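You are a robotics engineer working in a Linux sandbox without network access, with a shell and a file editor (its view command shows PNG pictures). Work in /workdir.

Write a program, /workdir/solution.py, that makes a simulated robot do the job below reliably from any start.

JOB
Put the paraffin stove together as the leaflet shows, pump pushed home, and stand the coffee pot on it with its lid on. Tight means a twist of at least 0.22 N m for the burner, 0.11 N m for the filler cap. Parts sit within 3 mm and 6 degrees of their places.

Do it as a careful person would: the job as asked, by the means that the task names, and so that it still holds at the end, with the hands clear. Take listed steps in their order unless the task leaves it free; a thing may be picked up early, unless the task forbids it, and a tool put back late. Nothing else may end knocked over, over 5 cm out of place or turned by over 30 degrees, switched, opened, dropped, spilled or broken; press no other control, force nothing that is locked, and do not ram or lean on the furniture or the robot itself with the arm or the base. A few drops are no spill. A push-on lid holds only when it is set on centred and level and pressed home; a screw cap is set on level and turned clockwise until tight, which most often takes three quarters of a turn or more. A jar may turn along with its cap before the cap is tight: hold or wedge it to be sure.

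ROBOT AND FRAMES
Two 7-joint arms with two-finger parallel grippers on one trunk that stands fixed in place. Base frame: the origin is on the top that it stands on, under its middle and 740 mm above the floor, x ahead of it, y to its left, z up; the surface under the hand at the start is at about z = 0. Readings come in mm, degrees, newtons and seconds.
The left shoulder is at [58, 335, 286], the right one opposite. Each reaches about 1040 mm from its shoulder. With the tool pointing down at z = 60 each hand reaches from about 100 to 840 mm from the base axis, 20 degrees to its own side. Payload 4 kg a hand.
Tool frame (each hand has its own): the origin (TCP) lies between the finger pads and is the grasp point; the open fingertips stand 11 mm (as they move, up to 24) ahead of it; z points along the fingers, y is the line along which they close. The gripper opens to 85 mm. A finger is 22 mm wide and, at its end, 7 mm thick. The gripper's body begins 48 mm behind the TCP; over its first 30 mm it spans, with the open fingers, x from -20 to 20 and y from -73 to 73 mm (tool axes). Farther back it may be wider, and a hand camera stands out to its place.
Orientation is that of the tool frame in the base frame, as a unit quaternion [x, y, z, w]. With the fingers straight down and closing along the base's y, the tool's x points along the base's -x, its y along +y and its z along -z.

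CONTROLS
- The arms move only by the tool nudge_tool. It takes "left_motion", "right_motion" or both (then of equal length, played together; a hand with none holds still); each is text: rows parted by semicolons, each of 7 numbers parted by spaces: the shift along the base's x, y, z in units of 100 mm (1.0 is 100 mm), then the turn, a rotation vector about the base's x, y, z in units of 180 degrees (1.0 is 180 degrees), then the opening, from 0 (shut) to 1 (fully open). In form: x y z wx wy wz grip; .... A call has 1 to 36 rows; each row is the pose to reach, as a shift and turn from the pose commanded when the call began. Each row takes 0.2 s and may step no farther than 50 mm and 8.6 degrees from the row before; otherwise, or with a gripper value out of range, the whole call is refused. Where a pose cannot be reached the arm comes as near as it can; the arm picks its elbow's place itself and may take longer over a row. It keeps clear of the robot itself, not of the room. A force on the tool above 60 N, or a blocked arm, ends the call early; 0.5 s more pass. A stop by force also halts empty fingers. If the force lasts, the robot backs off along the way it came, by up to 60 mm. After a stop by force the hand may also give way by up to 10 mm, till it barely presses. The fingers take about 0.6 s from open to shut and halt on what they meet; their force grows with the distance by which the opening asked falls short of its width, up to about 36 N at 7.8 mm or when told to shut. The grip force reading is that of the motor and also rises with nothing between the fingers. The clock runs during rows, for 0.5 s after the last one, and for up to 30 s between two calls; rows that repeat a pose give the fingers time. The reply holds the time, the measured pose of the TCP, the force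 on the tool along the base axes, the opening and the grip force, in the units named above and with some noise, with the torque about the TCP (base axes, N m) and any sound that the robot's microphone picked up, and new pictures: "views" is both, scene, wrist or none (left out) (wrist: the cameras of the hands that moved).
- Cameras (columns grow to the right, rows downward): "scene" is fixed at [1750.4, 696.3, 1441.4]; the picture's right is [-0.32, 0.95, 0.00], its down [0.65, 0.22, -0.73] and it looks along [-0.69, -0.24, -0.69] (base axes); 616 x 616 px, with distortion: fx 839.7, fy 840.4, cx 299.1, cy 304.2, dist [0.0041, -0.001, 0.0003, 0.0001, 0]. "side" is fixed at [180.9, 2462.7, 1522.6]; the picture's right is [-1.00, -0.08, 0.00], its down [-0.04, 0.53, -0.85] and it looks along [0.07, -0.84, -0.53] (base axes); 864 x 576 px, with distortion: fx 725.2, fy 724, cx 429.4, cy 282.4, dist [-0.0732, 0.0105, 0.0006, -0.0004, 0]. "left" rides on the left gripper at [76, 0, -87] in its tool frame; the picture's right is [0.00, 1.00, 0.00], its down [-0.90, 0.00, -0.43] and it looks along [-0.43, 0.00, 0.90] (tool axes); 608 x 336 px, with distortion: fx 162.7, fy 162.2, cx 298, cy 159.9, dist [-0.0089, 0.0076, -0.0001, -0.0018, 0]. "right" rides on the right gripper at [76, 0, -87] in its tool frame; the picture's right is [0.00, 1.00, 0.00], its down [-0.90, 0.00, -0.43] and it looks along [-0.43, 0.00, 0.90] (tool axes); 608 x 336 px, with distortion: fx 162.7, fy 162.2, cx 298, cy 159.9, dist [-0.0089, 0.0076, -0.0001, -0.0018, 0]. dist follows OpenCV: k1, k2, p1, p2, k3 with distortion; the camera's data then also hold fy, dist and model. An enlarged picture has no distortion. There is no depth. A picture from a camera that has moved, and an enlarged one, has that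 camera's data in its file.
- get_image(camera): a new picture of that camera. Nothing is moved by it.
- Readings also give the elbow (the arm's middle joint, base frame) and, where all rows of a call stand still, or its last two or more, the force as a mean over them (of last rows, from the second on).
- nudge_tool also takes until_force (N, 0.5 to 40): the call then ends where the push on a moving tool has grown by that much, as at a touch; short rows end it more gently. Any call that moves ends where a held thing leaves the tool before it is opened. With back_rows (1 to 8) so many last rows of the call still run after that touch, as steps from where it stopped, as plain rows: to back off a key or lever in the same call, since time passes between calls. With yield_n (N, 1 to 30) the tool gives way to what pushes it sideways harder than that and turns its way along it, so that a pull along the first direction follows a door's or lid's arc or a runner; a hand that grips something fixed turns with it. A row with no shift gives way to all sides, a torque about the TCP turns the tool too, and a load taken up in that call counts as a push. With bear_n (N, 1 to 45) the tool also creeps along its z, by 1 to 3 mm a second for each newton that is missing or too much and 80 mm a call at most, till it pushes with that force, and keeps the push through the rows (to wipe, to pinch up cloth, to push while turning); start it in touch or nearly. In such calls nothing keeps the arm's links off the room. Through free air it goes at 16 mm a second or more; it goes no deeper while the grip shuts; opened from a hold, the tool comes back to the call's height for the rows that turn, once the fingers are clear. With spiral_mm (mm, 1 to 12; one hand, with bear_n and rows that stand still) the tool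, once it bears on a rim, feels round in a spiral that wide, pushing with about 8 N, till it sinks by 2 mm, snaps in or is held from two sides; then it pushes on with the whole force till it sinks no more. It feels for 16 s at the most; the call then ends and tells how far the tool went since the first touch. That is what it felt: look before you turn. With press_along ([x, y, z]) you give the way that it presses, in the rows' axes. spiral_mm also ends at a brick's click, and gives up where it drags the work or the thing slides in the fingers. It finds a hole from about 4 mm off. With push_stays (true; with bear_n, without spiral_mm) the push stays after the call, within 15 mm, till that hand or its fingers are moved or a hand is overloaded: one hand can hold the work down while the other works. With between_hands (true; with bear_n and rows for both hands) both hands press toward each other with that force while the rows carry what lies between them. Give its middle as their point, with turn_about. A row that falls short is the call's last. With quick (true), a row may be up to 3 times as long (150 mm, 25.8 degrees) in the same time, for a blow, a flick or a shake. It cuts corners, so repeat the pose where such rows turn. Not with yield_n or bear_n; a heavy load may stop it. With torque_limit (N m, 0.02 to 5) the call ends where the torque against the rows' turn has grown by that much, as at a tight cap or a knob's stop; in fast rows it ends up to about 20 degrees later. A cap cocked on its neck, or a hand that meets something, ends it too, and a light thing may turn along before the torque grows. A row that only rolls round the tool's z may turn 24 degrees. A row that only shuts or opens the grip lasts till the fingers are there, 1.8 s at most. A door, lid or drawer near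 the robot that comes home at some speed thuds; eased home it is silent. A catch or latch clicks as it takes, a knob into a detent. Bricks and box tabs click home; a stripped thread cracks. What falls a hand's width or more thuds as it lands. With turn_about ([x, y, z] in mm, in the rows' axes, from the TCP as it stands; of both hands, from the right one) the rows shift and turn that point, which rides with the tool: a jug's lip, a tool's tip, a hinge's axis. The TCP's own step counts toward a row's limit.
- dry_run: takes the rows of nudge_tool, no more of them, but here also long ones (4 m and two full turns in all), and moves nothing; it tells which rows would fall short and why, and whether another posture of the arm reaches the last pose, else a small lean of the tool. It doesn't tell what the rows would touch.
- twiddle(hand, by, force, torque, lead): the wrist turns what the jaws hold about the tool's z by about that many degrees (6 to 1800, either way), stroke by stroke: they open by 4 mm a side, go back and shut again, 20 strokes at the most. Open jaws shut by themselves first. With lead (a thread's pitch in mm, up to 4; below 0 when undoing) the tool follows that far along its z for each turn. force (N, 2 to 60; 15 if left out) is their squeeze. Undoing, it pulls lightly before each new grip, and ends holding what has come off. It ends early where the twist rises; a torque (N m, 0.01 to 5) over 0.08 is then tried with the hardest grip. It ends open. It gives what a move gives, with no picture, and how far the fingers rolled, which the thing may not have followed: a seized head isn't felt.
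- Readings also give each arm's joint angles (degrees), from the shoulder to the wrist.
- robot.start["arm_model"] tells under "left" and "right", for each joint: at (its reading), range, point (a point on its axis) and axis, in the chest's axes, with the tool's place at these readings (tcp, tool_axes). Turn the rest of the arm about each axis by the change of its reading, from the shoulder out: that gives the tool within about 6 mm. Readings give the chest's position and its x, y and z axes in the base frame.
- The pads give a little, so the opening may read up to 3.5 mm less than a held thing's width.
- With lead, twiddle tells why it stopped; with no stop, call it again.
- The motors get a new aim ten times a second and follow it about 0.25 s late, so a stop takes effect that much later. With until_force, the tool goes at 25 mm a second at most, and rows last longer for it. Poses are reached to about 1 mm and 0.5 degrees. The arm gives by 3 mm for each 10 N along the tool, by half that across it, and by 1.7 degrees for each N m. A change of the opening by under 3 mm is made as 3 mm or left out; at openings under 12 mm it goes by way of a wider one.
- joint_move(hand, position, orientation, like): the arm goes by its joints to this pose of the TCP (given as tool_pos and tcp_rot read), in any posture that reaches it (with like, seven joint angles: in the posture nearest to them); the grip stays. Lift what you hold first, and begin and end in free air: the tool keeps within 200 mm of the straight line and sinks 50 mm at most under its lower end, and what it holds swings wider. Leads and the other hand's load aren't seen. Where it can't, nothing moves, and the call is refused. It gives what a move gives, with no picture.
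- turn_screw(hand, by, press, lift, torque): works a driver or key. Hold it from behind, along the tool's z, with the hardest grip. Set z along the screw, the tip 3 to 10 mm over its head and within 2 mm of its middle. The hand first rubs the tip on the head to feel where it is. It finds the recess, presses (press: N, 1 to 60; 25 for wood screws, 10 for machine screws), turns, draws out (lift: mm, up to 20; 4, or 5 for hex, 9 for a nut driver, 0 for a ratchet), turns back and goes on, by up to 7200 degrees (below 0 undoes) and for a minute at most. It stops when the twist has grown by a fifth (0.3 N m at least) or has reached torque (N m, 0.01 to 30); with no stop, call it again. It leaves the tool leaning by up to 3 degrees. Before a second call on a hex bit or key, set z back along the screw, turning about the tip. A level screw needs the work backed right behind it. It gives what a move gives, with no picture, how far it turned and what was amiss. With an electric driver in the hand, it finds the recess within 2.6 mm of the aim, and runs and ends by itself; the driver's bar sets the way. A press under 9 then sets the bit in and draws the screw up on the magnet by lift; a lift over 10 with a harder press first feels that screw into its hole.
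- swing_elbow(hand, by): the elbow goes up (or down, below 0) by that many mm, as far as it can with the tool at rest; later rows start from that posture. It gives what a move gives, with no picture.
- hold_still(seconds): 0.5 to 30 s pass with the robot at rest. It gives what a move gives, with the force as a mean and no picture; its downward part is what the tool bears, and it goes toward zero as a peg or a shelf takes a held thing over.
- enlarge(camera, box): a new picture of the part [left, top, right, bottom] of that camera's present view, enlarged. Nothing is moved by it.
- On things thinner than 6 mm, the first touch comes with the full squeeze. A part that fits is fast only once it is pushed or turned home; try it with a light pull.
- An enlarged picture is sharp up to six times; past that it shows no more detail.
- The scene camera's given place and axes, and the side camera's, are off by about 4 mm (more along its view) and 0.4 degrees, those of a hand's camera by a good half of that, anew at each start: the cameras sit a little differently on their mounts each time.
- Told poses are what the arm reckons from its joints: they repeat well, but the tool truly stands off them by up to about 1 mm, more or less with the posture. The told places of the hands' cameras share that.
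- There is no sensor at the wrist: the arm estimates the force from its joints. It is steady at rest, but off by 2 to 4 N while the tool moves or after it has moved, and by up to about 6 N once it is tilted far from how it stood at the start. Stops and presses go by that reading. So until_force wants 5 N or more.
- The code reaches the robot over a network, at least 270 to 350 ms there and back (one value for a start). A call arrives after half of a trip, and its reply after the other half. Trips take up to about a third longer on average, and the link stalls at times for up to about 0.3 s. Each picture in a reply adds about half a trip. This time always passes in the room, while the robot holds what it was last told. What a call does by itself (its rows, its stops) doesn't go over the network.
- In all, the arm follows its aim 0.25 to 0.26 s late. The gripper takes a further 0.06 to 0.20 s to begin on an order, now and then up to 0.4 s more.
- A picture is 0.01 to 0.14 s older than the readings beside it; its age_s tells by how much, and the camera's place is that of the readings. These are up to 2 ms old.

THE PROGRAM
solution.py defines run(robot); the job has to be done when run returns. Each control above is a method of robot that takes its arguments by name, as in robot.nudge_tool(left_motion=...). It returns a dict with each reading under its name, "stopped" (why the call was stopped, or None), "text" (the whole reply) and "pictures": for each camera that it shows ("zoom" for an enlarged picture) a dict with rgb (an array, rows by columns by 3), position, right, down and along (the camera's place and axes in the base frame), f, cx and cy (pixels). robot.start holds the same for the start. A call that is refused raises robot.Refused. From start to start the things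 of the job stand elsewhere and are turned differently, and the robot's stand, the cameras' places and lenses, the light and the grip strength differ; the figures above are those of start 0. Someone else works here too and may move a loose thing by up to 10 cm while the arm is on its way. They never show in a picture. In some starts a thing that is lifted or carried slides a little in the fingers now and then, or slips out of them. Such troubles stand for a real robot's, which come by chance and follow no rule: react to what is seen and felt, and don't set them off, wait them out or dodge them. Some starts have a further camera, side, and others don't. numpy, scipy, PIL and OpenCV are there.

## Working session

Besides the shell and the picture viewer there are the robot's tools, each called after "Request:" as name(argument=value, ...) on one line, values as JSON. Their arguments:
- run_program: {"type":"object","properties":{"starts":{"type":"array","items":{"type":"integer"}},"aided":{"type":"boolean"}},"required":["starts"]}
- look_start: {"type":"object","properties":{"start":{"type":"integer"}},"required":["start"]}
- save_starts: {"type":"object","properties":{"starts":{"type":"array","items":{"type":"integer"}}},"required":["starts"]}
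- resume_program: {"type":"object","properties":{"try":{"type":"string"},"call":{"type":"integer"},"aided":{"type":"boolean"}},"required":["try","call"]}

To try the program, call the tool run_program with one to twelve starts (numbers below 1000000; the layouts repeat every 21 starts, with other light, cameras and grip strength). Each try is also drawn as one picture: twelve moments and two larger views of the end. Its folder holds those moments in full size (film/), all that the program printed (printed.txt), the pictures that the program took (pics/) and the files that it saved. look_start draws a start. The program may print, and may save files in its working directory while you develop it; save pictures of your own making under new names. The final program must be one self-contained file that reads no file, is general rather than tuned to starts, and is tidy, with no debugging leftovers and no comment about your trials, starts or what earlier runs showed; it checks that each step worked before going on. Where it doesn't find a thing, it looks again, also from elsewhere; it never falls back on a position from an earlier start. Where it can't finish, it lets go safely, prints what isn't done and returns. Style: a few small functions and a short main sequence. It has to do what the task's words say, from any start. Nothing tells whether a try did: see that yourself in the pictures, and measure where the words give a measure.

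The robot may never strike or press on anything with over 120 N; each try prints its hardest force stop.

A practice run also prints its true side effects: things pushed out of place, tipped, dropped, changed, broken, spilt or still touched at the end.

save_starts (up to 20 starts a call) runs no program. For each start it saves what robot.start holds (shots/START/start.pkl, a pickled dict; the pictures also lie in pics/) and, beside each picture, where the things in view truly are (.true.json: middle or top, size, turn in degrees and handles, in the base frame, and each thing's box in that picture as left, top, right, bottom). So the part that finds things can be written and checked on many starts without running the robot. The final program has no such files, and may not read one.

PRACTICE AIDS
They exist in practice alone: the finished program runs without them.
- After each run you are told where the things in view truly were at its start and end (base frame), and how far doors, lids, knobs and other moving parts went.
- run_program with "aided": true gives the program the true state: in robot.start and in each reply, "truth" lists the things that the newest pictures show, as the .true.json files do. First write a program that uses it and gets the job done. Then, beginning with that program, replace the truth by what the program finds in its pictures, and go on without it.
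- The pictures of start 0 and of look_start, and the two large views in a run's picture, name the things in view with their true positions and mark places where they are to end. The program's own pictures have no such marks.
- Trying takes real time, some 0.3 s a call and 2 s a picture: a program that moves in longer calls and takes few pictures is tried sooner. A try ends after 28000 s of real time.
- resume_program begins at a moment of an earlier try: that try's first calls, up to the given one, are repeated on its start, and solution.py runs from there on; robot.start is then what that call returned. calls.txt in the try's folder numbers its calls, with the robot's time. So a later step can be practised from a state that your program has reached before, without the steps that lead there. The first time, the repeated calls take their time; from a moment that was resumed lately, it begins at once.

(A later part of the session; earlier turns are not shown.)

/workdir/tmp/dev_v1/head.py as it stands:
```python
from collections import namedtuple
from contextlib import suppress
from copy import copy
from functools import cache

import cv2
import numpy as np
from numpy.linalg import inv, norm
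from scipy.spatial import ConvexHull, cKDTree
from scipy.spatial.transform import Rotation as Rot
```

```bash
cd /workdir && cat dev/head.py dev/geo.py dev/vision.py
```

```text
from collections import namedtuple
from contextlib import suppress
from copy import copy
from functools import cache, cached_property
from itertools import compress

import cv2
import numpy as np
from numpy.linalg import inv, norm
from scipy.spatial import ConvexHull, cKDTree
from scipy.spatial.transform import Rotation as Rot

# ---------------------------------------------------------------- geometry

X, Y, Z = np.eye(3)


def unit(v):
    return v / (np.linalg.norm(v, axis=-1, keepdims=True) + 1e-12)


def frame(p=(0, 0, 0), R=np.eye(3)):
    T = np.eye(4)
    T[:3, :3], T[:3, 3] = R, p
    return T


def shift(x=0, y=0, z=0):
    return frame((x, y, z))


def turn(axis, degrees):
    return frame(R=Rot.from_rotvec(unit(np.asarray(axis, float)) * np.radians(degrees)).as_matrix())


def apply(T, points):
    return np.asarray(points, float) @ T[:3, :3].T + T[:3, 3]


def grid(x=0, y=0, z=0, step=2):
    """Shifts in those steps, up to those distances either way."""
    axes = [np.arange(-(reach // step), reach // step + 1) * step for reach in (x, y, z)]
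    return np.array([frame(p) for p in np.stack(np.meshgrid(*axes), -1).reshape(-1, 3)])


def turns(axis, reach, step):
    """Turns in those steps, up to that angle either way."""
    return np.array([turn(axis, angle) for angle in np.arange(-(reach // step), reach // step + 1) * step])


def product(A, B):
    """Each pose of A followed by each of B."""
    return (A[:, None] @ B).reshape(-1, 4, 4)


def exact(T):
    """The pose in full precision, with its axes made square."""
    return frame(T[:3, 3], Rot.from_matrix(T[:3, :3]).as_matrix())


def twisted(T, v):
    """T after a small shift v[:3] and turn v[3:] (radians) in its own axes."""
    return T @ frame(v[:3], Rot.from_rotvec(v[3:]).as_matrix())


def between(A, B, fraction):
    swing = Rot.from_matrix(B[:3, :3] @ A[:3, :3].T).as_rotvec()
    return frame(A[:3, 3] + fraction * (B[:3, 3] - A[:3, 3]), Rot.from_rotvec(fraction * swing).as_matrix() @ A[:3, :3])


def apart(A, B):
    """Distance (mm) and angle (degrees) between two poses."""
    return norm(A[:3, 3] - B[:3, 3]), np.degrees(Rot.from_matrix(A[:3, :3].T @ B[:3, :3]).magnitude())


def tilt(T):
    """Degrees by which the z axis of a pose (or of each of an array of poses) is off the vertical."""
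    return np.degrees(np.arccos(np.minimum(1, np.abs(T[..., 2, 2]))))


def lathe(*profile, n=32):
    """Corners of a round body from its (radius, height) pairs."""
    a = np.arange(n) * 2 * np.pi / n
    return np.vstack([np.c_[r * np.cos(a), r * np.sin(a), np.full(n, z)] for r, z in profile])


def box(x0, x1, y0, y1, z0, z1):
    return np.array([(x, y, z) for x in (x0, x1) for y in (y0, y1) for z in (z0, z1)], float)


def plate(outline, thickness):
    return np.array([(x, y, z) for x, z in outline for y in (-thickness / 2, thickness / 2)], float)


def rod(a, b, r0, r1=None):
    a, b = np.asarray(a, float), np.asarray(b, float)
    R = Rot.align_vectors([b - a], [Z])[0].as_matrix()
    return apply(frame(a, R), lathe((r0, 0), (r1 or r0, np.linalg.norm(b - a)), n=12))


def oblong(x0, x1, y0, y1, z):
    return np.array([(x0, y0, z), (x1, y0, z), (x1, y1, z), (x0, y1, z)], float)


def surface_points(a, b, c):
    n = int(max(norm(b - a), norm(c - a), norm(c - b)) / 4) + 1
    i, j = np.triu_indices(n + 1)
    return a + np.outer(i / n, b - a) + np.outer(1 - j / n, c - a)


def thinned(points, cell):
    return points[np.unique(np.floor(points / cell), axis=0, return_index=True)[1]]


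class Shape:
    """A thing made of convex pieces; loops are further edges on upward faces (holes, rims)."""

    def __init__(self, pieces, loops=(), step=1.5, symmetric=False):
        self.pieces, self.loops, self.planes, edges = list(pieces), list(loops), [], []
        for corners in pieces:
            hull = ConvexHull(corners)
            self.planes.append(np.unique(hull.equations.round(4), axis=0))
            normals = hull.equations[:, :3]
            for i, (face, others) in enumerate(zip(hull.simplices, hull.neighbors)):
                for k, j in enumerate(others):
                    if j > i and normals[i] @ normals[j] < 0.9999:
                        edges.append((*corners[np.delete(face, k)], normals[i], normals[j]))
        for loop in loops:
            up = unit(np.cross(loop, np.roll(loop, -1, 0)).sum(0))
            edges += [(a, b, up, 0 * up) for a, b in zip(loop, np.roll(loop, -1, 0))]
        a, b, n1, n2 = np.array(edges).transpose(1, 0, 2)
        length = np.linalg.norm(b - a, axis=1)
        count = np.maximum(1, np.rint(length / step)).astype(int)
        of = np.repeat(np.arange(len(a)), count)
        along = np.concatenate([(np.arange(c) + 0.5) / c for c in count])[:, None]
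        self.points, self.tangents = a[of] + along * (b - a)[of], unit(b - a)[of]
        self.n1, self.n2, self.length = n1[of], n2[of], (length / count)[of]
        self.crease = (self.n1 * self.n2).sum(1) < 0.6
        self.corners = np.vstack(pieces)
        low, high = self.corners.min(0), self.corners.max(0)
        self.middle, self.radius, self.symmetric, self.samples = (low + high) / 2, norm(high - low) / 2, symmetric, {}
        self.flip = frame(self.middle) @ turn(X, 180) @ frame(-self.middle)
        self.marks = np.array([low, high, low * [1, 0, 0] + high * [0, 1, 1]])
        if symmetric:
            self.marks = self.middle + np.outer([-0.7, 0.7], self.radius * Z)

    @cached_property
    def skin(self):
        """Points all over the surface."""
        return thinned(np.vstack([surface_points(*piece[face]) for piece in self.pieces for face in ConvexHull(piece).simplices]), 4)

    def joined(self, other, *poses):
        """This shape together with another one in each of the poses."""
        return Shape(self.pieces + [apply(pose, piece) for pose in poses for piece in other.pieces],
                     self.loops + [apply(pose, loop) for pose in poses for loop in other.loops])

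    def hides(self, eye, points):
        """Which points lie behind or within the shape, seen from the eye (all in its own frame)."""
        hidden = np.zeros(len(points), bool)
        for planes in self.planes:
            start = planes[:, :3] @ eye + planes[:, 3] + 0.15
            rate = (points - eye) @ planes[:, :3].T
            t = -start / np.where(np.abs(rate) < 1e-9, 1e-9, rate)
            enter = np.where(rate <= -1e-9, t, 0).max(1)
            hidden |= enter < np.minimum(1, np.where(rate > -1e-9, t, 1).min(1))
        return hidden

    def edges(self, eye):
        """Indices of the edge points that the eye sees, and which of them are on an outline."""
        ray = unit(eye - self.points)
        f1, f2 = (ray * self.n1).sum(1), (ray * self.n2).sum(1)
        outline = f1 * f2 < 0
        index = np.flatnonzero(outline | (self.crease & (np.maximum(f1, f2) > 0.1)))
        index = index[~self.hides(eye, self.points[index])]
        return index, outline[index]

    def sample(self, key, eye, count):
        """Indices of that many points spread over the edges that the eye sees; they are kept for eyes of the same key."""
        if (key, count) not in self.samples:
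            index, outline = self.edges(eye)
            weight = np.cumsum(self.length[index] * np.where(outline, 1, 0.5))
            self.samples[key, count] = index[np.searchsorted(weight, (np.arange(count) + 0.5) / count * weight[-1])]
        return self.samples[key, count]

    def lying(self, tip):
        """Its pose on a table when it is tipped by that rotation vector (degrees)."""
        return shift(z=max(0, -apply(turn(tip, norm(tip)), self.corners)[:, 2].min())) @ turn(tip, norm(tip))

    def grounded(self, pose):
        """The pose laid exactly on the table, where one side of the tipped shape very nearly lies on it."""
        sides = ConvexHull(apply(pose, self.corners)).equations[:, :3]
        lowest, middle = sides[sides[:, 2].argmin()], frame(apply(pose, self.middle))
        level = middle @ frame(R=Rot.align_vectors([-Z], [lowest])[0].as_matrix()) @ inv(middle) @ pose
        level = shift(z=-min(level[2, 3], apply(level, self.corners)[:, 2].min())) @ level
        return level if tilt(pose) > 0.01 and lowest[2] < -0.99 and abs((level - pose)[2] @ [*self.middle, 1]) < 2.5 else pose
# ---------------------------------------------------------------- fitting shapes to pictures

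class View:
    """An enlarged picture from a hand's camera; mount is that camera's correction (shared, 4 x 4)."""

    def __init__(self, picture, mount):
        axes = np.c_[picture["right"], picture["down"], picture["along"]]
        self.told = frame(picture["position"], Rot.from_matrix(axes).as_matrix())
        self.mount, self.f, self.centre = mount, picture["f"], np.array([picture["cx"], picture["cy"]])
        self.rgb, self.size = picture["rgb"], np.array(picture["rgb"].shape[1::-1])
        self.lab = cv2.GaussianBlur(cv2.cvtColor(np.float32(self.rgb) / 255, cv2.COLOR_RGB2Lab), (0, 0), 0.7)
        self.blockers, self.overlooked = [], []

    @property
    def pose(self):
        return self.told @ self.mount

    def project(self, points):
        local = apply(inv(self.pose), points)
        return self.centre + self.f * local[..., :2] / np.maximum(local[..., 2:], 1)

    def within(self, pixels, margin=3):
        return ((pixels > margin) & (pixels < self.size - 1 - margin)).all(-1)

    def open_pixels(self):
        """A mask of the pixels that lie inside the picture's border and away from the pieces that are to be overlooked."""
        mask = np.zeros(self.size[::-1], np.uint8)
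        mask[2:-2, 2:-2] = 1
        for piece in self.overlooked:
            cv2.fillConvexPoly(mask, cv2.convexHull(np.int32(self.project(piece).clip(-1e4, 1e4))), 0)
        return cv2.erode(mask, np.ones((11, 11)))

    def clear(self, points):
        """Which points are in the picture and not behind something known."""
        clear = self.within(self.project(points))
        for shape, pose in self.blockers:
            clear[clear] = ~shape.hides(apply(inv(pose), self.pose[:3, 3]), apply(inv(pose), points[clear]))
        return clear


def pick_from(image, pixels):
    """Interpolated values of an image at an array (n, m, 2) of pixels."""
    return cv2.remap(image, np.float32(pixels), None, cv2.INTER_LINEAR, borderMode=cv2.BORDER_REPLICATE)


class Trace:
    """The edge points of a shape in one view, and the picture's edges near each of them."""

    def __init__(self, shape, pose, view, reach):
        eye = apply(inv(pose), view.pose[:3, 3])
        index, outline = shape.edges(eye)
        keep = view.clear(apply(pose, shape.points[index]))
        index, outline = index[keep], outline[keep]
        self.view, self.local = view, shape.points[index]
        world = apply(pose, self.local)
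        self.pixels = view.project(world)
        self.scale = view.f / max(30, apply(inv(view.pose), pose[:3, 3])[2])
        step = view.project(apply(pose, self.local + 0.1 * shape.tangents[index])) - self.pixels
        self.tangent = unit(step)
        self.normal = self.tangent[:, ::-1] * [1, -1]
        self.weight = shape.length[index] * norm(step, axis=1) * 10 / self.scale * np.where(outline, 1, 0.5)
        self.offsets = self.strength = np.zeros((0, 1))
        if len(index):
            self.find_edges(int(reach * self.scale) + 3)

    def find_edges(self, half):
        s = np.arange(-half, half + 1.0)
        line = self.pixels[:, None] + s[:, None] * self.normal[:, None]
        lab = sum(pick_from(self.view.lab, line + k * self.tangent[:, None]) for k in (-2, -1, 0, 1, 2)) / 5
        g = norm(lab[:, 2:] - lab[:, :-2], axis=2) / 2
        before, here, after = g[:, :-2], g[:, 1:-1], g[:, 2:]
        peak = (here > before) & (here >= after)
        self.offsets = s[2:-2] + 0.5 * (before - after) / np.minimum(before - 2 * here + after, -1e-6) * peak
        self.strength = peak * here ** 2 / (here ** 2 + 1.5 ** 2) * (0.7 + 0.3 * here / (here + 5))

    def residuals(self, pose, sigma):
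        """Distance (px) from each point to the edges near it, and how well each is matched (0 to 1)."""
        moved = ((self.view.project(apply(pose, self.local)) - self.pixels) * self.normal).sum(1)
        gap = self.offsets - moved[:, None]
        near = self.strength * np.exp(-0.5 * (gap / max(0.8, sigma * self.scale)) ** 2)
        return (near * gap).sum(1) / (near.sum(1) + 1e-9), near.max(1)

    def slopes(self, pose):
        """How the points move along their normals with a twist of the shape, and of the camera."""
        camera = self.view.pose
        p = apply(inv(camera) @ pose, self.local)
        g = np.c_[self.normal, -(self.normal * p[:, :2]).sum(1) / p[:, 2]] * self.view.f / p[:, 2:]
        h = g @ camera[:3, :3].T @ pose[:3, :3]
        return np.c_[h, np.cross(self.local, h)], -np.c_[g, np.cross(p, g)]


def refine(shape, pose, views, spread, reach=2.0, about=None, mount=None, play=0):
    """Fits a pose to the views; spread is how far (mm, degrees) each of its six freedoms may be off, in its own axes
    or in those of the pose "about". With mount, that camera correction is fitted as well, within about play mm.
    Gives the pose and the share of its edges that were found."""
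    spread = np.r_[spread, np.multiply([1, 1, 1, 0.1, 0.1, 0.1], play)]
    axes = np.eye(12)
    if about is not None:
        own = inv(about) @ pose
        axes[:3, :3] = axes[3:6, 3:6] = own[:3, :3]
        axes[:3, 3:6] = np.cross(own[:3, 3], own[:3, :3].T).T
    axes /= (spread * np.tile([1, 1, 1] + [np.pi / 180] * 3, 2) + 1e-5)[:, None]
    prior, total = axes.T @ axes, np.zeros(12)
    for start, end in ((reach / 2, reach / 4), (reach / 4, 0.2)):
        traces = [t for t in (Trace(shape, pose, view, 2.5 * start) for view in views) if len(t.local)]
        for sigma in np.geomspace(start, end, 8):
            H, b = prior, -prior @ total
            for trace in traces:
                gap, match = trace.residuals(pose, sigma)
                J = np.hstack(trace.slopes(pose))
                w = trace.weight * match / (match + 0.2) / (3 * trace.scale * max(sigma, 0.3)) ** 2
                H, b = H + J.T @ (J * w[:, None]), b + J.T @ (w * gap)
            step = np.linalg.solve(H, b)
            total += step
            pose = twisted(pose, step[:6])
            if mount is not None:
                mount[:] = twisted(mount, step[6:])
    found = sum(t.weight @ t.residuals(pose, 0.4)[1] for t in traces)
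    return pose, found / (sum(t.weight.sum() for t in traces) + 10)


def evidence(shape, pose, views):
    """How much more of the shape's edges the views show than they would by chance (mm)."""
    traces = (Trace(shape, pose, view, 1.5) for view in views)
    return sum(t.weight @ (t.residuals(pose, 0.4)[1] - 0.25) for t in traces if len(t.local))


def edge_maps(view, blur):
    """For each of eight directions, how clear an edge runs that way within blur pixels of each pixel."""
    lab = cv2.GaussianBlur(view.lab, (0, 0), max(0.3, blur / 4))
    gx, gy = (cv2.Sobel(lab, cv2.CV_32F, dx, 1 - dx) / 8 for dx in (1, 0))
    xx, yy, xy = (gx * gx).sum(2), (gy * gy).sum(2), (gx * gy).sum(2)
    power, across = np.hypot(xx - yy, 2 * xy), np.arctan2(2 * xy, xx - yy)
    strength = power / (power + 1.5 ** 2) * (0.7 + 0.3 * power / (power + 25))
    strength *= (power > 0.5 * cv2.dilate(power, np.ones((3, 3)))) * view.open_pixels()
    disc = cv2.getStructuringElement(cv2.MORPH_ELLIPSE, (2 * round(blur) + 1,) * 2)
    maps = np.array([cv2.dilate(strength * np.maximum(0, -np.cos(across - k * np.pi / 4)) ** 3, disc) for k in range(8)], np.float32)
    maps -= 0.5 * np.roll(maps, 4, 0)
    return np.array([cv2.GaussianBlur(m, (0, 0), blur / 2) for m in maps])


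def matches(shape, poses, view, maps, count):
    """How well about count of the shape's edge points lie on edges of the view, in each of many poses."""
    scores, middles = np.zeros(len(poses)), poses[:, :3, :3] @ np.float32(shape.middle) + poses[:, :3, 3]
    near = np.flatnonzero(view.within(view.project(middles), -shape.radius * view.f / max(30, view.pose[2, 3] - middles[0, 2])))
    local = np.float32(inv(view.pose)) @ np.float32(poses[near])
    eyes = -np.einsum("nji,nj->ni", local[:, :3, :3], local[:, :3, 3])
    keys = np.round(6 * unit(eyes - shape.middle)) @ [1, 20, 400]
    order = np.argsort(keys)
    for group in np.split(order, np.flatnonzero(np.diff(keys[order])) + 1) if len(near) else ():
        index = shape.sample(keys[group[0]], eyes[group[len(group) // 2]], count)
        for part in np.array_split(group, 1 + len(group) * count // 50000):
            R = local[part, :3, :3].reshape(-1, 3)
            p, t = ((R @ np.float32(a[index].T)).reshape(len(part), 3, -1) for a in (shape.points, shape.tangents))
            p += local[part, :3, 3:]
            u, v = p[:, 0] / np.maximum(p[:, 2], 1), p[:, 1] / np.maximum(p[:, 2], 1)
            way = np.rint(np.arctan2(t[:, 1] - v * t[:, 2], t[:, 0] - u * t[:, 2]) * (8 / np.pi)).astype(int) % 8
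            u, v = (np.clip(np.rint(view.f * w + float(c)), 0, int(n) - 1).astype(int) for w, c, n in zip((u, v), view.centre, view.size))
            scores[near[part]] = maps[way, v, u].mean(1)
    return scores


def search(shape, poses, views, slack, number):
    """That number of unlike poses which suit the views best, from many that lie about slack mm apart."""
    maps = []
    for view in views:
        distance = np.median(norm(poses[:, :3, 3] - view.pose[:3, 3], axis=1))
        maps.append(edge_maps(view, max(1, 0.5 * slack * view.f / distance)))
    for count, kept in ((24, max(1500, len(poses) // 15)), (150, 1500)):
        scores = sum(matches(shape, poses, view, m, count) for view, m in zip(views, maps))
        poses = poses[np.argsort(-scores)[:kept]]
    marks, best = poses[:, :3, :3] @ shape.marks.T + poses[:, :3, 3:], []
    while len(poses) and len(best) < number:
        best.append(poses[0])
        unlike = norm(marks - marks[0], axis=1).max(1) > 2 * slack
        poses, marks = poses[unlike], marks[unlike]
    return best


def home_in(shape, pose, views):
    """A pose above the table that suits the views, found by ever finer random moves from a rough guess."""
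    random, poses, count = np.random.default_rng(0), [pose], 6000
    for slack in (8, 8, 5, 3, 2):
        steps = slack * random.uniform(0.5, 4, (count, 1)) * random.normal(size=(2, count, 3))
        moves = np.tile(np.eye(4), (count, 1, 1))
        moves[:, :3, 3], moves[:, :3, :3] = steps[0], Rot.from_rotvec(steps[1] * 1.5 / shape.radius).as_matrix()
        poses = product(np.array(poses), frame(shape.middle) @ moves @ frame(-shape.middle))
        poses[:, 2, 3] = np.maximum(poses[:, 2, 3], -(poses[:, 2, :3] @ thinned(shape.corners, 8).T).min(1))
        poses = search(shape, poses, views, slack, 5)
    return refine(shape, poses[0], views, np.full(6, 4), 3, frame(apply(poses[0], shape.middle)))[0]
```

```bash
cd /workdir && cat dev/motion.py dev/parts.py
```

```text
# ---------------------------------------------------------------- the arms

DOWN = frame(R=np.diag([-1.0, 1, -1]))
FULL = 85.0
JOINT_LIMITS = np.array([(-173, 173), (-124, 124), (-173, 173), (10, 144), (-173, 173), (-116, 116), (-173, 173)])
LINK_ROOM = 68


class Failed(Exception):
    """A step could not be done."""


def fingertip(opening):
    """How far the fingertips stand ahead of the TCP."""
    return np.sqrt(57.15 ** 2 - (opening / 2 - 5.5) ** 2) - 32.85


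def hand_spheres(opening):
    """The gripper, its camera and the wrist as rows of x, y, z, radius in the tool frame."""
    tip, y = fingertip(opening), opening / 2
    finger = [(x, y + 3.5, tip - z, 3.5) for x in (-8, 0, 8) for z in (3, 11, 19)]
    finger += [(x, y + r, tip - z, r) for x in (-4, 4) for z, r in ((28, 8), (38, 10), (52, 13))]
    finger += [(0, 0.6 * y + 27, -48, 14), (0, 27, -65, 20), (0, 53, -68, 20), (0, 40, -92, 26)]
    finger += [(78, 12, -99, 20), (78, 34, -99, 20)]
    body = [(0, 0, -68, 22), (0, 0, -112, 42), (50, 0, -120, 28), (0, 0, -165, 62)]
    body += [(0, 0, z, 48) for z in (-220, -265, -310)]
    return np.array(finger + [(x, -y, z, r) for x, y, z, r in finger] + body, float)


@cache
def finger_shape(opening):
    """The fingers and the palm, as far as they block the hand's camera."""
    tip, y = fingertip(opening), opening / 2
    finger = np.vstack([box(-11.5, 11.5, y - 0.5, y + 8, tip - 1, tip + 0.5), box(-14, 14, y - 0.5, y + 14, tip - 38, tip - 20)])
    link = np.vstack([box(-13, 13, y + 1, y + 24, tip - 50, tip - 39), box(-15, 15, 14, 66, -84, -72)])
    mirror = np.array([1, -1, 1])
    return Shape([finger, finger * mirror, link, link * mirror, box(-21, 21, -40, 40, -90, -54)], step=50)


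def ball_points(spheres):
    a = np.arange(60)
    z = 1 - (2 * a + 1) / 60
    ball = np.c_[np.sqrt(1 - z * z) * np.cos(2.4 * a), np.sqrt(1 - z * z) * np.sin(2.4 * a), z]
    return (spheres[:, None, :3] + spheres[:, None, 3:] * ball).reshape(-1, 3)


def chain(a, b, radius, count):
    return np.c_[np.linspace(a, b, count), np.full(count, radius)]


def beyond(value, start, scale):
    return np.maximum(0, value - start) / scale


class Arm:
    """The geometry of one arm. A posture is a row of seven joint angles, signed alike for both arms;
    planned postures keep the elbow straight above the line from the shoulder to the wrist."""

    def __init__(self, cell, side):
        model = cell.reading["arm_model"][side]
        points = np.array([*model["point"], model["tcp"]]) + cell.reading["chest position"]
        self.cell, self.side, self.shoulder = cell, side, np.r_[points[0, :2], points[1, 2]]
        self.upper, self.fore, self.length = norm(np.diff(points[[1, 3, 5, 7]], axis=0), axis=1)
        self.outward = np.sign(self.shoulder[1])
        self.signs = np.where([1, 0, 1, 0, 1, 0, 1], self.outward, 1) * [-1, 1, 1, 1, 1, 1, 1]
        self.held, self.in_hand, self.as_taken, self.width = None, None, None, 0
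        self.trail, self.snags = [], []

    def read(self, name):
        return np.array(self.cell.reading[f"{self.side}_{name}"], float)

    @property
    def pose(self):
        return frame(self.read("tool_pos"), Rot.from_quat(self.read("tcp_rot")).as_matrix())

    @property
    def posture(self):
        return self.read("joint angles") * self.signs

    @property
    def opening(self):
        return min(FULL, float(self.read("opening")))

    @property
    def other(self):
        return next(hand for hand in self.cell.hands if hand is not self)

    def forward(self, postures):
        """Elbow, wrist and tool pose for each posture."""
        upper = Rot.from_euler("ZYZ", postures[:, :3], degrees=True)
        fore = upper * Rot.from_euler("YZ", postures[:, 3:5], degrees=True)
        tool = fore * Rot.from_euler("YZ", postures[:, 5:] + [0, 180], degrees=True)
        elbow = self.shoulder + self.upper * upper.apply(Z)
        wrist = elbow + self.fore * fore.apply(Z)
        poses = np.tile(np.eye(4), (len(postures), 1, 1))
        poses[:, :3, :3], poses[:, :3, 3] = tool.as_matrix(), wrist + self.length * tool.apply(Z)
        return elbow, wrist, poses

    def inverse(self, poses):
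        """The posture for each tool pose; it lies outside the joint limits where the pose is out of reach."""
        x, y, z = (poses[:, :3, 3] - self.length * poses[:, :3, 2] - self.shoulder).T
        bend = np.arccos(np.clip((x * x + y * y + z * z - self.upper ** 2 - self.fore ** 2) / (2 * self.upper * self.fore), -1, 1))
        lift = np.arctan2(np.hypot(x, y), z) - np.arctan2(self.fore * np.sin(bend), self.upper + self.fore * np.cos(bend))
        bearing = np.arctan2(y, x)
        M = Rot.from_euler("ZY", np.c_[bearing, lift + bend]).as_matrix().transpose(0, 2, 1) @ poses[:, :3, :3]
        side = np.where(M[:, 0, 2] < -0.4 * np.abs(M[:, 1, 2]), -1, 1)
        roll, spin = np.arctan2(side * M[:, 1, 2], side * M[:, 0, 2]), np.arctan2(-side * M[:, 2, 1], side * M[:, 2, 0])
        return np.degrees(np.c_[bearing, lift, 0 * lift, bend, roll, side * np.arccos(np.clip(M[:, 2, 2], -1, 1)), spin])

    def strain(self, postures):
        """How awkward each posture is; infinite where it can't be taken or the arm has twice failed to take it."""
        bearing, _, _, bend, _, wrist, spin = np.abs(postures).T
        strain = (beyond(-bend, -45, 15) + beyond(bend, 128, 8) + beyond(-wrist, -28, 10) + beyond(wrist, 102, 8)
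                  + beyond(spin, 125, 30) + beyond(bearing, 100, 25))
        excess = np.maximum(JOINT_LIMITS[:, 0] - postures, postures - JOINT_LIMITS[:, 1]).max(1)
        snags = sum(np.abs(postures - snag).max(1) < 8 for snag in self.snags)
        return np.where((excess < 0) & (snags < 2), strain + beyond(excess, -8, 1.5) + 6 * snags, np.inf)

    def snagged(self, goal, what):
        self.snags.append(self.inverse(goal[None])[0])
        return Failed(f"the {self.side} hand {what}")

    def spheres(self, postures, opening, load=False):
        """The hand, (with load) what it holds, and the arm, as spheres in the base frame for each posture."""
        local = hand_spheres(opening)
        if load and self.held:
            skin = thinned(apply(self.in_hand, self.held.shape.skin), 14)
            local = np.vstack([local, np.c_[skin, np.full(len(skin), 5)]])
        elbow, wrist, poses = self.forward(postures)
        arm = [wrist + f * (elbow - wrist) for f in (0.2, 0.4, 0.6, 0.8, 1)]
        arm += [elbow + f * (self.shoulder - elbow) for f in (0.15, 0.3, 0.45, 0.6)]
        centres = local[:, :3] @ poses[:, :3, :3].transpose(0, 2, 1) + poses[:, None, :3, 3]
        return np.concatenate([centres, np.stack(arm, 1)], 1), np.r_[local[:, 3], np.full(len(arm), 52)]

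    def body_points(self, *tools):
        """Points round the arm as it stands now, or with its tool in each of the given poses."""
        centres, radii = self.spheres(self.inverse(np.array(tools)) if tools else self.posture[None], self.opening, True)
        radii = np.where(radii > 45, LINK_ROOM, radii)
        return ball_points(np.vstack([part for c in centres for part in (np.c_[c, radii], chain(c[-1], self.shoulder, LINK_ROOM, 5))]))

    def outline(self):
        """The arm's links, as far as they block a view."""
        (elbow,), (wrist,), (pose,) = self.forward(self.posture[None])
        joints = [self.shoulder * [1, 1, 0], self.shoulder, elbow, wrist, apply(pose, -130 * Z)]
        return Shape([rod(a, b, 48) for a, b in zip(joints, joints[1:])], step=500)

    def clearance(self, postures, obstacles, opening=None, load=False):
        """The least gap (mm, up to 40) to the obstacles and the wall in each posture; below 0 where it meets the table."""
        centres, radii = self.spheres(postures, self.opening if opening is None else opening, load)
        gaps = np.empty(centres.shape[:2])
        for group in (radii < 15, radii >= 15):
            gaps[:, group] = obstacles.query(centres[:, group], distance_upper_bound=radii[group].max() + 40)[0]
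        if self.cell.wall is not None:
            gaps = np.minimum(gaps, self.cell.wall[2] - centres[..., :2] @ self.cell.wall[:2])
        height = centres[..., 2] - radii
        gaps = np.minimum(gaps - radii, np.where(radii > 4, height, np.where(height < 0.5, -1, 40)))
        return np.minimum(gaps.min(1), 40)

    def raised(self, posture, height):
        """The posture with the tool at least this high, as far as the arm allows."""
        _, (wrist,), (pose,) = self.forward(posture[None])
        x, y, z = wrist - self.shoulder
        z = min(620, z + max(0, height - pose[2, 3]))
        scale = min(1, np.sqrt(max((self.upper + self.fore - 25) ** 2 - z * z, 1)) / np.hypot(x, y))
        result = self.inverse((frame(self.shoulder + [scale * x, scale * y, z] - wrist) @ pose)[None])[0]
        if np.abs(result - posture)[[4, 6]].max() > 100:
            result[4:] = posture[4:]
        return np.clip(result, *JOINT_LIMITS.T)

    def route(self, goal):
        """Postures along a clear way from the present one to the goal, or None."""
        obstacles = self.cell.obstacles(extra=self.other.body_points())
        start, ends = self.posture, np.array([self.posture, goal])
        at_ends, places = self.clearance(ends, obstacles, load=True), self.forward(ends)[2][:, :3, 3]

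        def clear(corners, wanted=12):
            postures = sweep(corners, [2, 2, 2, 2, 3.5, 3.5, 8])
            from_ends = norm(self.forward(postures)[2][:, None, :3, 3] - places, axis=2)
            near_ends = (at_ends - 1 - (wanted < 20) * at_ends.clip(0) / 3 + wanted * from_ends / 200).min(1)
            return (self.clearance(postures, obstacles, load=True) >= np.minimum(wanted, near_ends)).all()

        ways = [[start, goal]] + [[start, self.raised(start, z), self.raised(goal, z), goal] for z in (160, 230, 300, 370, 440, 520)]
        return next((way for wanted in (30, 15) for way in ways if clear(way, wanted)), None) or explore(start, goal, self.trail[:-9:-1], clear)


def sweep(corners, steps):
    """Postures along straight lines between the given ones, no further apart than the steps."""
    lines = [np.linspace(a, b, int(np.abs((b - a) / steps).max()) + 2)[1:] for a, b in zip(corners, corners[1:])]
    return np.vstack([corners[0], *lines])


def explore(start, goal, trail, clear):
    """A way between two postures, or None: trees of random steps grow from the goal and from the trail that led to the start."""
    trees, random, weights = ([[start]], [[goal]]), np.random.default_rng(0), [1, 1, 0, 1, 0.5, 0.5, 0.2]
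    for posture in trail:
        if clear([trees[0][-1][-1], posture]):
            trees[0].append(trees[0][-1] + [posture])
    for i in range(1500):
        tree, other = trees[i % 2], trees[1 - i % 2]
        aim = random.uniform((-120, -30, 0, 30, -80, 15, -160), (120, 60, 0, 135, 80, 110, 160))
        if i % 4 > 1:
            aim = np.clip(random.normal(tree[random.integers(len(tree))][-1], (25, 15, 0, 15, 25, 25, 40)), *0.97 * JOINT_LIMITS.T)
        branch = min(tree, key=lambda way: norm((way[-1] - aim) * weights))
        tip = branch[-1] + (aim - branch[-1]) * min(1, random.uniform(5, 50) / norm((aim - branch[-1]) * weights))
        if clear([branch[-1], tip]):
            tree.append(branch + [tip])
            nearest = min(other, key=lambda way: norm((way[-1] - tip) * weights))
            if clear([tip, nearest[-1]]):
                return shortened((branch + [tip] + nearest[::-1])[::-1 if i % 2 else 1], clear)
    return None


def shortened(way, clear):
    """The way without the corners that can be cut."""
    if len(way) < 3:
        return way
    return way[:1] + shortened(way[next((k for k in range(len(way) - 1, 1, -1) if clear([way[0], way[k]])), 1):], clear)


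class Hand(Arm):
    """An arm's moves, its gripper and its camera. Its duty (parked, watching, holding) lasts until it moves."""

    def __init__(self, cell, side):
        super().__init__(cell, side)
        picture = cell.reading["pictures"][side]
        self.mount, self.duty, self.aim, self.grip = np.eye(4), None, self.pose, FULL
        self.camera = inv(self.pose) @ View(picture, self.mount).told
        self.f, self.centre, self.size = picture["f"], np.array([picture["cx"], picture["cy"]]), np.array(picture["rgb"].shape[1::-1])

    def command(self, control, **arguments):
        """Any call that moves this hand. Gives why it was stopped, or None."""
        stopped = self.cell.call(control, **arguments)["stopped"]
        self.duty, self.aim = None, self.pose
        if self.held:
            self.held.pose = self.pose @ self.in_hand
            if self.opening < max(0.5 * self.width, self.width - 8):
                thing, self.held = self.held, None
                raise thing.fell(self.cell.obstacles(thing))
        return stopped

    def hold(self, thing, grasp):
        """Notes what the fingers have shut on."""
        self.held, self.in_hand, self.as_taken, self.width = thing, inv(self.pose) @ thing.pose, inv(grasp.pose), self.opening

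    def play(self, poses, **options):
        """One call of rows. Gives why it was stopped, or None."""
        here = self.aim
        rows = [(*(T[:3, 3] - here[:3, 3]) / 100, *Rot.from_matrix(T[:3, :3] @ here[:3, :3].T).as_rotvec() / np.pi, self.grip / FULL) for T in poses]
        options[f"{self.side}_motion"] = "; ".join(" ".join(f"{v:.5f}" for v in row) for row in rows)
        stopped = self.command("nudge_tool", **options)
        if not stopped and "bear_n" not in options:
            self.aim = poses[-1]
        return stopped

    def move(self, goal, step=30, **options):
        """A straight move, with rows of about that many mm. Gives why it was stopped, or None."""
        distance, angle = apart(self.aim, goal)
        count = min(36, int(max(distance / step, angle / 6)) + 1)
        return self.play([between(self.aim, goal, (i + 1) / count) for i in range(count)], **options)

    def settle(self, goal, step=30):
        """A straight move in free air."""
        for _ in range(3):
            if self.move(goal, step):
                raise self.snagged(goal, "was stopped on its way")
            distance, angle = apart(self.pose, goal)
            if distance < 1.2 and angle < 0.8:
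                return
            self.aim = self.pose
        if distance > 3 or angle > 2:
            raise self.snagged(goal, "didn't get where it should")

    def swing(self, start, goal, splits=3):
        """A move by the joints; where the robot refuses it, two shorter ones. Gives whether it got there."""
        (pose,), middle = self.forward(goal[None])[2], (start + goal) / 2
        try:
            stopped = self.command("joint_move", hand=self.side, position=pose[:3, 3].tolist(), like=(goal * self.signs).tolist(),
                                   orientation=Rot.from_matrix(pose[:3, :3]).as_quat().tolist())
        except self.cell.robot.Refused:
            log("   refused", start.round(), goal.round())  # dev
            return splits > 0 and self.swing(start, middle, splits - 1) and self.swing(middle, goal, splits - 1)
        if stopped:
            raise self.snagged(pose, "was stopped on its way")
        self.aim = pose
        return True

    def take_posture(self, goal):
        """Goes to a posture by a clear way. Gives whether it got there."""
        way = self.route(goal)
        if way is None:
            return False
        corners = way[:1] + [after for before, after in zip(way, way[1:]) if np.abs(after - before).max() > 0.3]
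        postures = sweep(corners, [50, 40, 60, 50, 70, 60, 170])
        self.trail += corners
        return all(self.swing(*pair) for pair in zip(postures, postures[1:]))

    def travel(self, goal):
        if not self.take_posture(self.inverse(goal[None])[0]):
            raise self.snagged(goal, "found no clear way")

        if opening != self.grip:
            self.grip = opening
            self.play([self.aim])

    def park(self, insist=True):
        """Takes the hand high up and outward, as far aside as the wall allows; the other one first, if need be."""
        if self.duty == "parked":
            return
        bearings = range(0 if self.cell.wall is None else 60, -31, -15)
        postures = np.array([(self.outward * bearing, -5, 0, 60, 0, 105, 0) for bearing in bearings], float)
        roomy = self.clearance(postures, self.cell.obstacles(), FULL, load=True) >= 39
        if any(self.take_posture(posture) for posture in postures[roomy][:2]):
            self.duty = "parked"
        elif insist:
            self.other.park(False)
            self.park(False)
        else:
            raise Failed(f"the {self.side} arm found no way aside")

    def picture(self, middle=0, part=1):
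        """That part of the camera's picture (by its width) round a pixel."""
        half = self.size / 2 * np.clip(part, 1 / 6, 1)
        middle = np.clip(middle, half, self.size - half)
        reply = self.cell.call("enlarge", camera=self.side, box=[int(v) for v in (*(middle - half), *(middle + half))])
        view = View(reply["pictures"]["zoom"], self.mount)
        for hand in self.cell.hands:
            fingers = finger_shape(round(hand.opening))
            view.blockers += [(fingers, hand.pose), (hand.outline(), np.eye(4))]
            view.overlooked += [apply(hand.pose, piece) for piece in fingers.pieces if hand is self]
        return view

    def pixels_of(self, points):
        """Where the points lie in the camera's picture, and the pixels to a mm there."""
        local = apply(inv(self.pose @ self.camera @ self.mount), points)
        scale = self.f / np.maximum(local[:, 2:], 30)
        return self.centre + scale * local[:, :2], scale

    def zoom(self, points, margin=8):
        """An enlarged picture that holds the points, with a margin in mm."""
        pixels, scale = self.pixels_of(points)
        low, high = (pixels - margin * scale).min(0), (pixels + margin * scale).max(0)
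        return self.picture((low + high) / 2, ((high - low) / self.size).max())

    def mosaic(self, points):
        """Pictures with about one pixel to a mm that hold as many of the points as are in view."""
        pixels, scale = self.pixels_of(points)
        pixels, part = pixels[((pixels > 0) & (pixels < self.size * [1, 0.75])).all(1)], np.clip(np.median(scale), 1 / 6, 1)
        tiles, counts = np.unique((pixels - pixels.min(0)) // (part * self.size), axis=0, return_counts=True)
        return [self.picture(pixels.min(0) + (tile + 0.5) * part * self.size, part) for tile in tiles[counts > counts.max() / 5]]

    def go_see(self, point, distance, slant, seen=(), ignored=(), across=0 * X, busy=None):
        """Points the camera at a point from about slant degrees off the vertical, unlike the views already seen and
        square to the direction across. It keeps out of the other arm's way, or of the points that are busy."""
        aims = apply(self.camera, np.outer([distance, 1.5 * distance], unit(np.array([0, -0.28, 1]))))
        poses = product(frame(point) @ product(SPINS, turns(Y, 60, 10)), np.array([turn(Y, -5) @ DOWN @ frame(-aim) for aim in aims]))
        postures, cameras = self.inverse(poses), poses @ self.camera
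        rays = unit(cameras[:, :3, 3] - point)
        cost = self.strain(postures) + np.abs(np.degrees(np.arccos(rays[:, 2])) - slant) / 12 + tilt(poses) / 60
        cost += np.abs(postures - self.posture).max(1) / 200 + 8 * (rays @ across) ** 2 + np.resize([0, 2], len(poses))
        for view in seen:
            cost += np.maximum(0, 2 * cameras[:, :3, 0] @ view.told[:3, 0]) + 3 * np.exp((rays @ unit(view.told[:3, 3] - point) - 1) / 0.1)
        arm = self.other.body_points()
        sight = point + rays[:, None] * np.arange(35, distance, 10)[:, None]
        cost += 6 * (self.cell.obstacles(*ignored, extra=arm).query(sight, distance_upper_bound=20)[0].min(1) < 14)
        cost[self.clearance(postures, self.cell.obstacles(extra=arm if busy is None else busy), load=True) < 25] = np.inf
        return any(self.take_posture(postures[i]) for i in np.argsort(cost)[:4] if np.isfinite(cost[i]))


class Cell:
    """The robot's latest readings and what is known of the things around it."""

    def __init__(self, robot):
        self.robot, self.reading = robot, dict(robot.start)
        self.things, self.table, self.wall = [], None, None
        self.hands = [Hand(self, side) for side in ("left", "right")]
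        trunk = [chain((0, 0, 20), (0, 0, 100), 55, 4), chain((-40, 0, 110), (50, 0, 110), 35, 4), chain((0, 0, 100), (-100, 0, 820), 30, 30)]
        trunk += [chain(hand.shoulder * [1, 1, 0], hand.shoulder, LINK_ROOM, 12) for hand in self.hands]
        self.trunk = ball_points(np.vstack(trunk))

    def call(self, control, **arguments):
        reply = getattr(self.robot, control)(**arguments)
        self.reading.update(reply)
        return reply

    def the(self, kind):
        return next(thing for thing in self.things if thing.kind == kind)

    def obstacles(self, *ignored, extra=None):
        ignored += tuple(hand.held for hand in self.hands)
        clouds = [thing.skin for thing in self.things if thing not in ignored]
        return cKDTree(np.vstack([self.trunk, *clouds] + ([] if extra is None else [extra])))
# ---------------------------------------------------------------- the stove's parts (mm)

SOCKETS = [turn(Z, angle) @ shift(91.1) for angle in (60, 180, 300)]
FILLER_STUD = shift(-24, -46)
SPINS = np.array([turn(Z, angle) for angle in range(0, 360, 15)])
TUBE = shift(z=38) @ turn(Y, 90)


def tank_shape():
    """The pump's tube points along x."""
    body = lathe((75.3, 5.4), (82.3, 21.1), (82.3, 46.5), (76.4, 60.8), (58, 70), (10, 77), n=48)
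    centre = [lathe((8.7, 70), (8.7, 90.3)), lathe((5, 90.3), (5, 102.5), (4, 103.5), n=16)]
    filler = [lathe((11, 65), (11, 77.5)), lathe((5, 77.5), (5, 87), (4, 88), n=16)]
    pieces = [body, *centre, *(apply(FILLER_STUD, piece) for piece in filler), apply(TUBE, lathe((11.1, 70), (11.1, 94.3)))]
    pieces += [apply(socket, box(-8.3, 8.3, -5.3, 5.3, 2.3, 57.9)) for socket in SOCKETS]
    return Shape(pieces, [apply(TUBE, lathe((10, 94.31))), *(apply(socket, oblong(-6.6, 6.6, -3.5, 3.5, 57.9)) for socket in SOCKETS)])


def turned_shape(*profiles, rims=(), step=1):
    """A round thing, from the profiles of its pieces and the (radius, height) of further rims."""
    sides = 48 if max(profiles[0])[0] > 50 else 32
    return Shape([lathe(*profile, n=sides) for profile in profiles], [lathe(rim)[::1 if rim[1] else -1] for rim in rims], step, symmetric=True)


def pump_shape():
    """From the leather at the origin along z to the knob."""
    return turned_shape([(6.9, 0), (6.9, 10.4)], [(2.4, 10.4), (2.4, 78.5)], [(4.7, 50.6), (6.9, 56.6), (6.9, 67)],
                        [(11.4, 67), (11.4, 74.5)], [(8.3, 78.5), (9.8, 80), (9.8, 94.5), (8.3, 96)])


def burner_shape():
    return turned_shape([(10.3, 0), (10.3, 15)], [(23.5, 35.7), (23.5, 43.8)], [(23.5, 43.8), (23.5, 50)],
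                        [(7, 40), (7, 55.8), (5.6, 58)], rims=[(21.5, 50)])


def leg_shape():
    """The foot is at the origin and the arm points along -x."""
    return Shape([plate([(-4.8, 0), (4.8, 0), (4.8, 164), (-1.9, 164), (-4.8, 159)], 3.8),
                  plate([(-55.9, 148.7), (-55.9, 156.2), (0, 156.2), (0, 145.6)], 3.4),
                  plate([(-11.4, 146.3), (-4.6, 138.8), (0, 150), (-11.4, 150)], 3.0),
                  plate([(-6.8, 156), (-1.9, 163.8), (0, 156)], 3.0)], step=1)


def pot_shape():
    """The handle points along x."""
    handle = [(44, 0, 76.1), (86.3, 0, 78.6), (93.6, 0, 45.7), (87.9, 0, 33.5), (58, 0, 23.7)]
    spout = [((-58, 0, 30), 9.3), ((-77.2, 0, 47.7), 7.4), ((-83, 0, 73), 5.4), ((-95.5, 0, 88.4), 4.3)]
    pieces = [lathe((55.2, 0), (60.6, 3.5), (60.6, 37), (40.4, 90), n=48)]
    pieces += [rod(a, b, 5) for a, b in zip(handle, handle[1:])] + [rod(a, b, ra, rb) for (a, ra), (b, rb) in zip(spout, spout[1:])]
    return Shape(pieces)


def lid_shape():
    return turned_shape([(38, 0), (38, 9.5)], [(44.1, 9.5), (44.1, 11), (30, 18), (8, 23)], [(4.5, 20), (4.5, 30)],
                        [(11, 30), (11, 37.9), (7.9, 41)])


def stand_shape():
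    return Shape([box(-39.7, 39.7, -74.8, 74.8, 0, 10.3)] + [box(14.5, 34.5, y - 8.5, y + 8.5, 10.3, 44.5) for y in (-50, 0, 50)])


LEG_PLACES = [shift(23.9, y, 18) @ turn(Y, -3) for y in (-50, 0, 50)]
HOLDERS = {"leg stand": ("leg", LEG_PLACES), "pump rest": ("pump", [shift(-47, 0, 20) @ turn(Y, 90)])}
IN_HOLDERS = [kind for kind, _ in HOLDERS.values()]
ON_THE_TABLE = ["tank", "pot", "ring", "leg stand", "lid", "pump rest", "peg", "spirit cup", "large cap", "filler cap", "burner", "small cap"]
CAPS = {"filler cap": 27, "spirit cup": 50.5, "small cap": 22, "large cap": 39.3}
TUMBLES = {"pump": [86 * X], "burner": [68 * X, 90 * X, 0 * X], "leg": [-71 * Y, 90 * Y, 90 * X, -90 * X],
           "ring": [0 * X, 180 * X], "lid": [0 * X, 140 * X, 180 * X], **{kind: [0 * X, 90 * X, 180 * X] for kind in CAPS}}
SHAPES = {
    "tank": tank_shape(), "pump": pump_shape(), "burner": burner_shape(), "leg": leg_shape(), "pot": pot_shape(), "lid": lid_shape(),
    "filler cap": turned_shape([(13.3, 0), (13.55, 9), (13.55, 17.2), (5, 18)], rims=[(7.1, 0)]),
    "spirit cup": turned_shape([(25.2, 0), (25.2, 13.7)], rims=[(22.3, 13.7), (5.4, 0)]),
    "small cap": turned_shape([(11, 0), (11, 19), (10, 20.1)], rims=[(10, 20.11), (8.5, 0)]),
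    "large cap": turned_shape([(19.6, 0), (19.6, 22.5), (18, 26.2), (3, 28)], rims=[(16.4, 0)]),
    "ring": turned_shape([(80.3, 0), (80.3, 8), (78.3, 10)], rims=[(36, 10), (36, 0)], step=1.5),
    "peg": turned_shape([(27.2, 0), (27.2, 10.2)], [(4.5, 10.2), (4.5, 22)]),
    "leg stand": stand_shape(),
    "pump rest": Shape([box(-50, 50, -20, 20, 0, 5)]),
    "leaflet": Shape([np.vstack([oblong(-210, 210, -97, -95, 0), oblong(-210, 210, 46, 48, 265)])], step=6),
    "leaflet's room": Shape([np.vstack([oblong(-222, 222, -112, -60, 0), oblong(-222, 222, 35, 60, 270)])], step=50),
    "table": Shape([box(-700, 700, -440, 440, -1, 0)], step=15),
}


class Thing:
    """Something on the table or on the stove. It is lost while its pose is only a guess."""

    def __init__(self, kind, pose=None):
        self.kind, self.shape, self.lost, self.dropped = kind, SHAPES[kind], pose is None, False
        self.rest_at(self.tumbles[0] if self.lost else pose)

    def rest_at(self, pose):
        self.pose, self.level, self.rest = pose, pose[2, 3], pose

    def fell(self, obstacles):
        """Takes it to have dropped straight down: back to where it was, or onto whatever is below."""
        if norm((self.pose - self.rest)[:2, 3]) < 15:
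            self.pose = self.rest
        else:
            while self.skin[:, 2].min() > 0 and obstacles.query(self.skin)[0].min() > 3:
                self.pose = shift(z=-2) @ self.pose
        self.rest_at(self.pose)
        self.lost = self.dropped = True
        return Failed(f"the {self.kind} slipped out of the fingers")

    def missed(self):
        self.lost = True
        return Failed(f"the {self.kind} is not where it was")

    @property
    def corners(self):
        return apply(self.pose, self.shape.corners)

    @property
    def skin(self):
        """Points on its surface; while it is lost, also where it last rested."""
        return np.vstack([apply(pose, self.shape.skin) for pose in (self.pose, self.rest)[:1 + self.lost]])

    @property
    def middle(self):
        return apply(self.pose, self.shape.middle)

    @property
    def tumbles(self):
        """The poses in which it may come to lie on the table, apart from its turn about the vertical."""
        return [self.shape.lying(tip) for tip in TUMBLES.get(self.kind, [0 * X])]

    @property
    def next_rest(self):
        """How it is to be put down next: upright if it can stand, else much as it lay."""
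        return max(self.tumbles, key=lambda rest: rest[2, :3] @ self.rest[2, :3]) if self.kind in IN_HOLDERS else np.eye(4)

    def variants(self, pose):
        """The poses in which the thing is the same as in this one."""
        level = turn(Z, np.degrees(np.arctan2(pose[2, 1], pose[2, 0])) * (tilt(pose) > 20))
        return pose @ level @ SPINS if self.shape.symmetric else pose[None]
```

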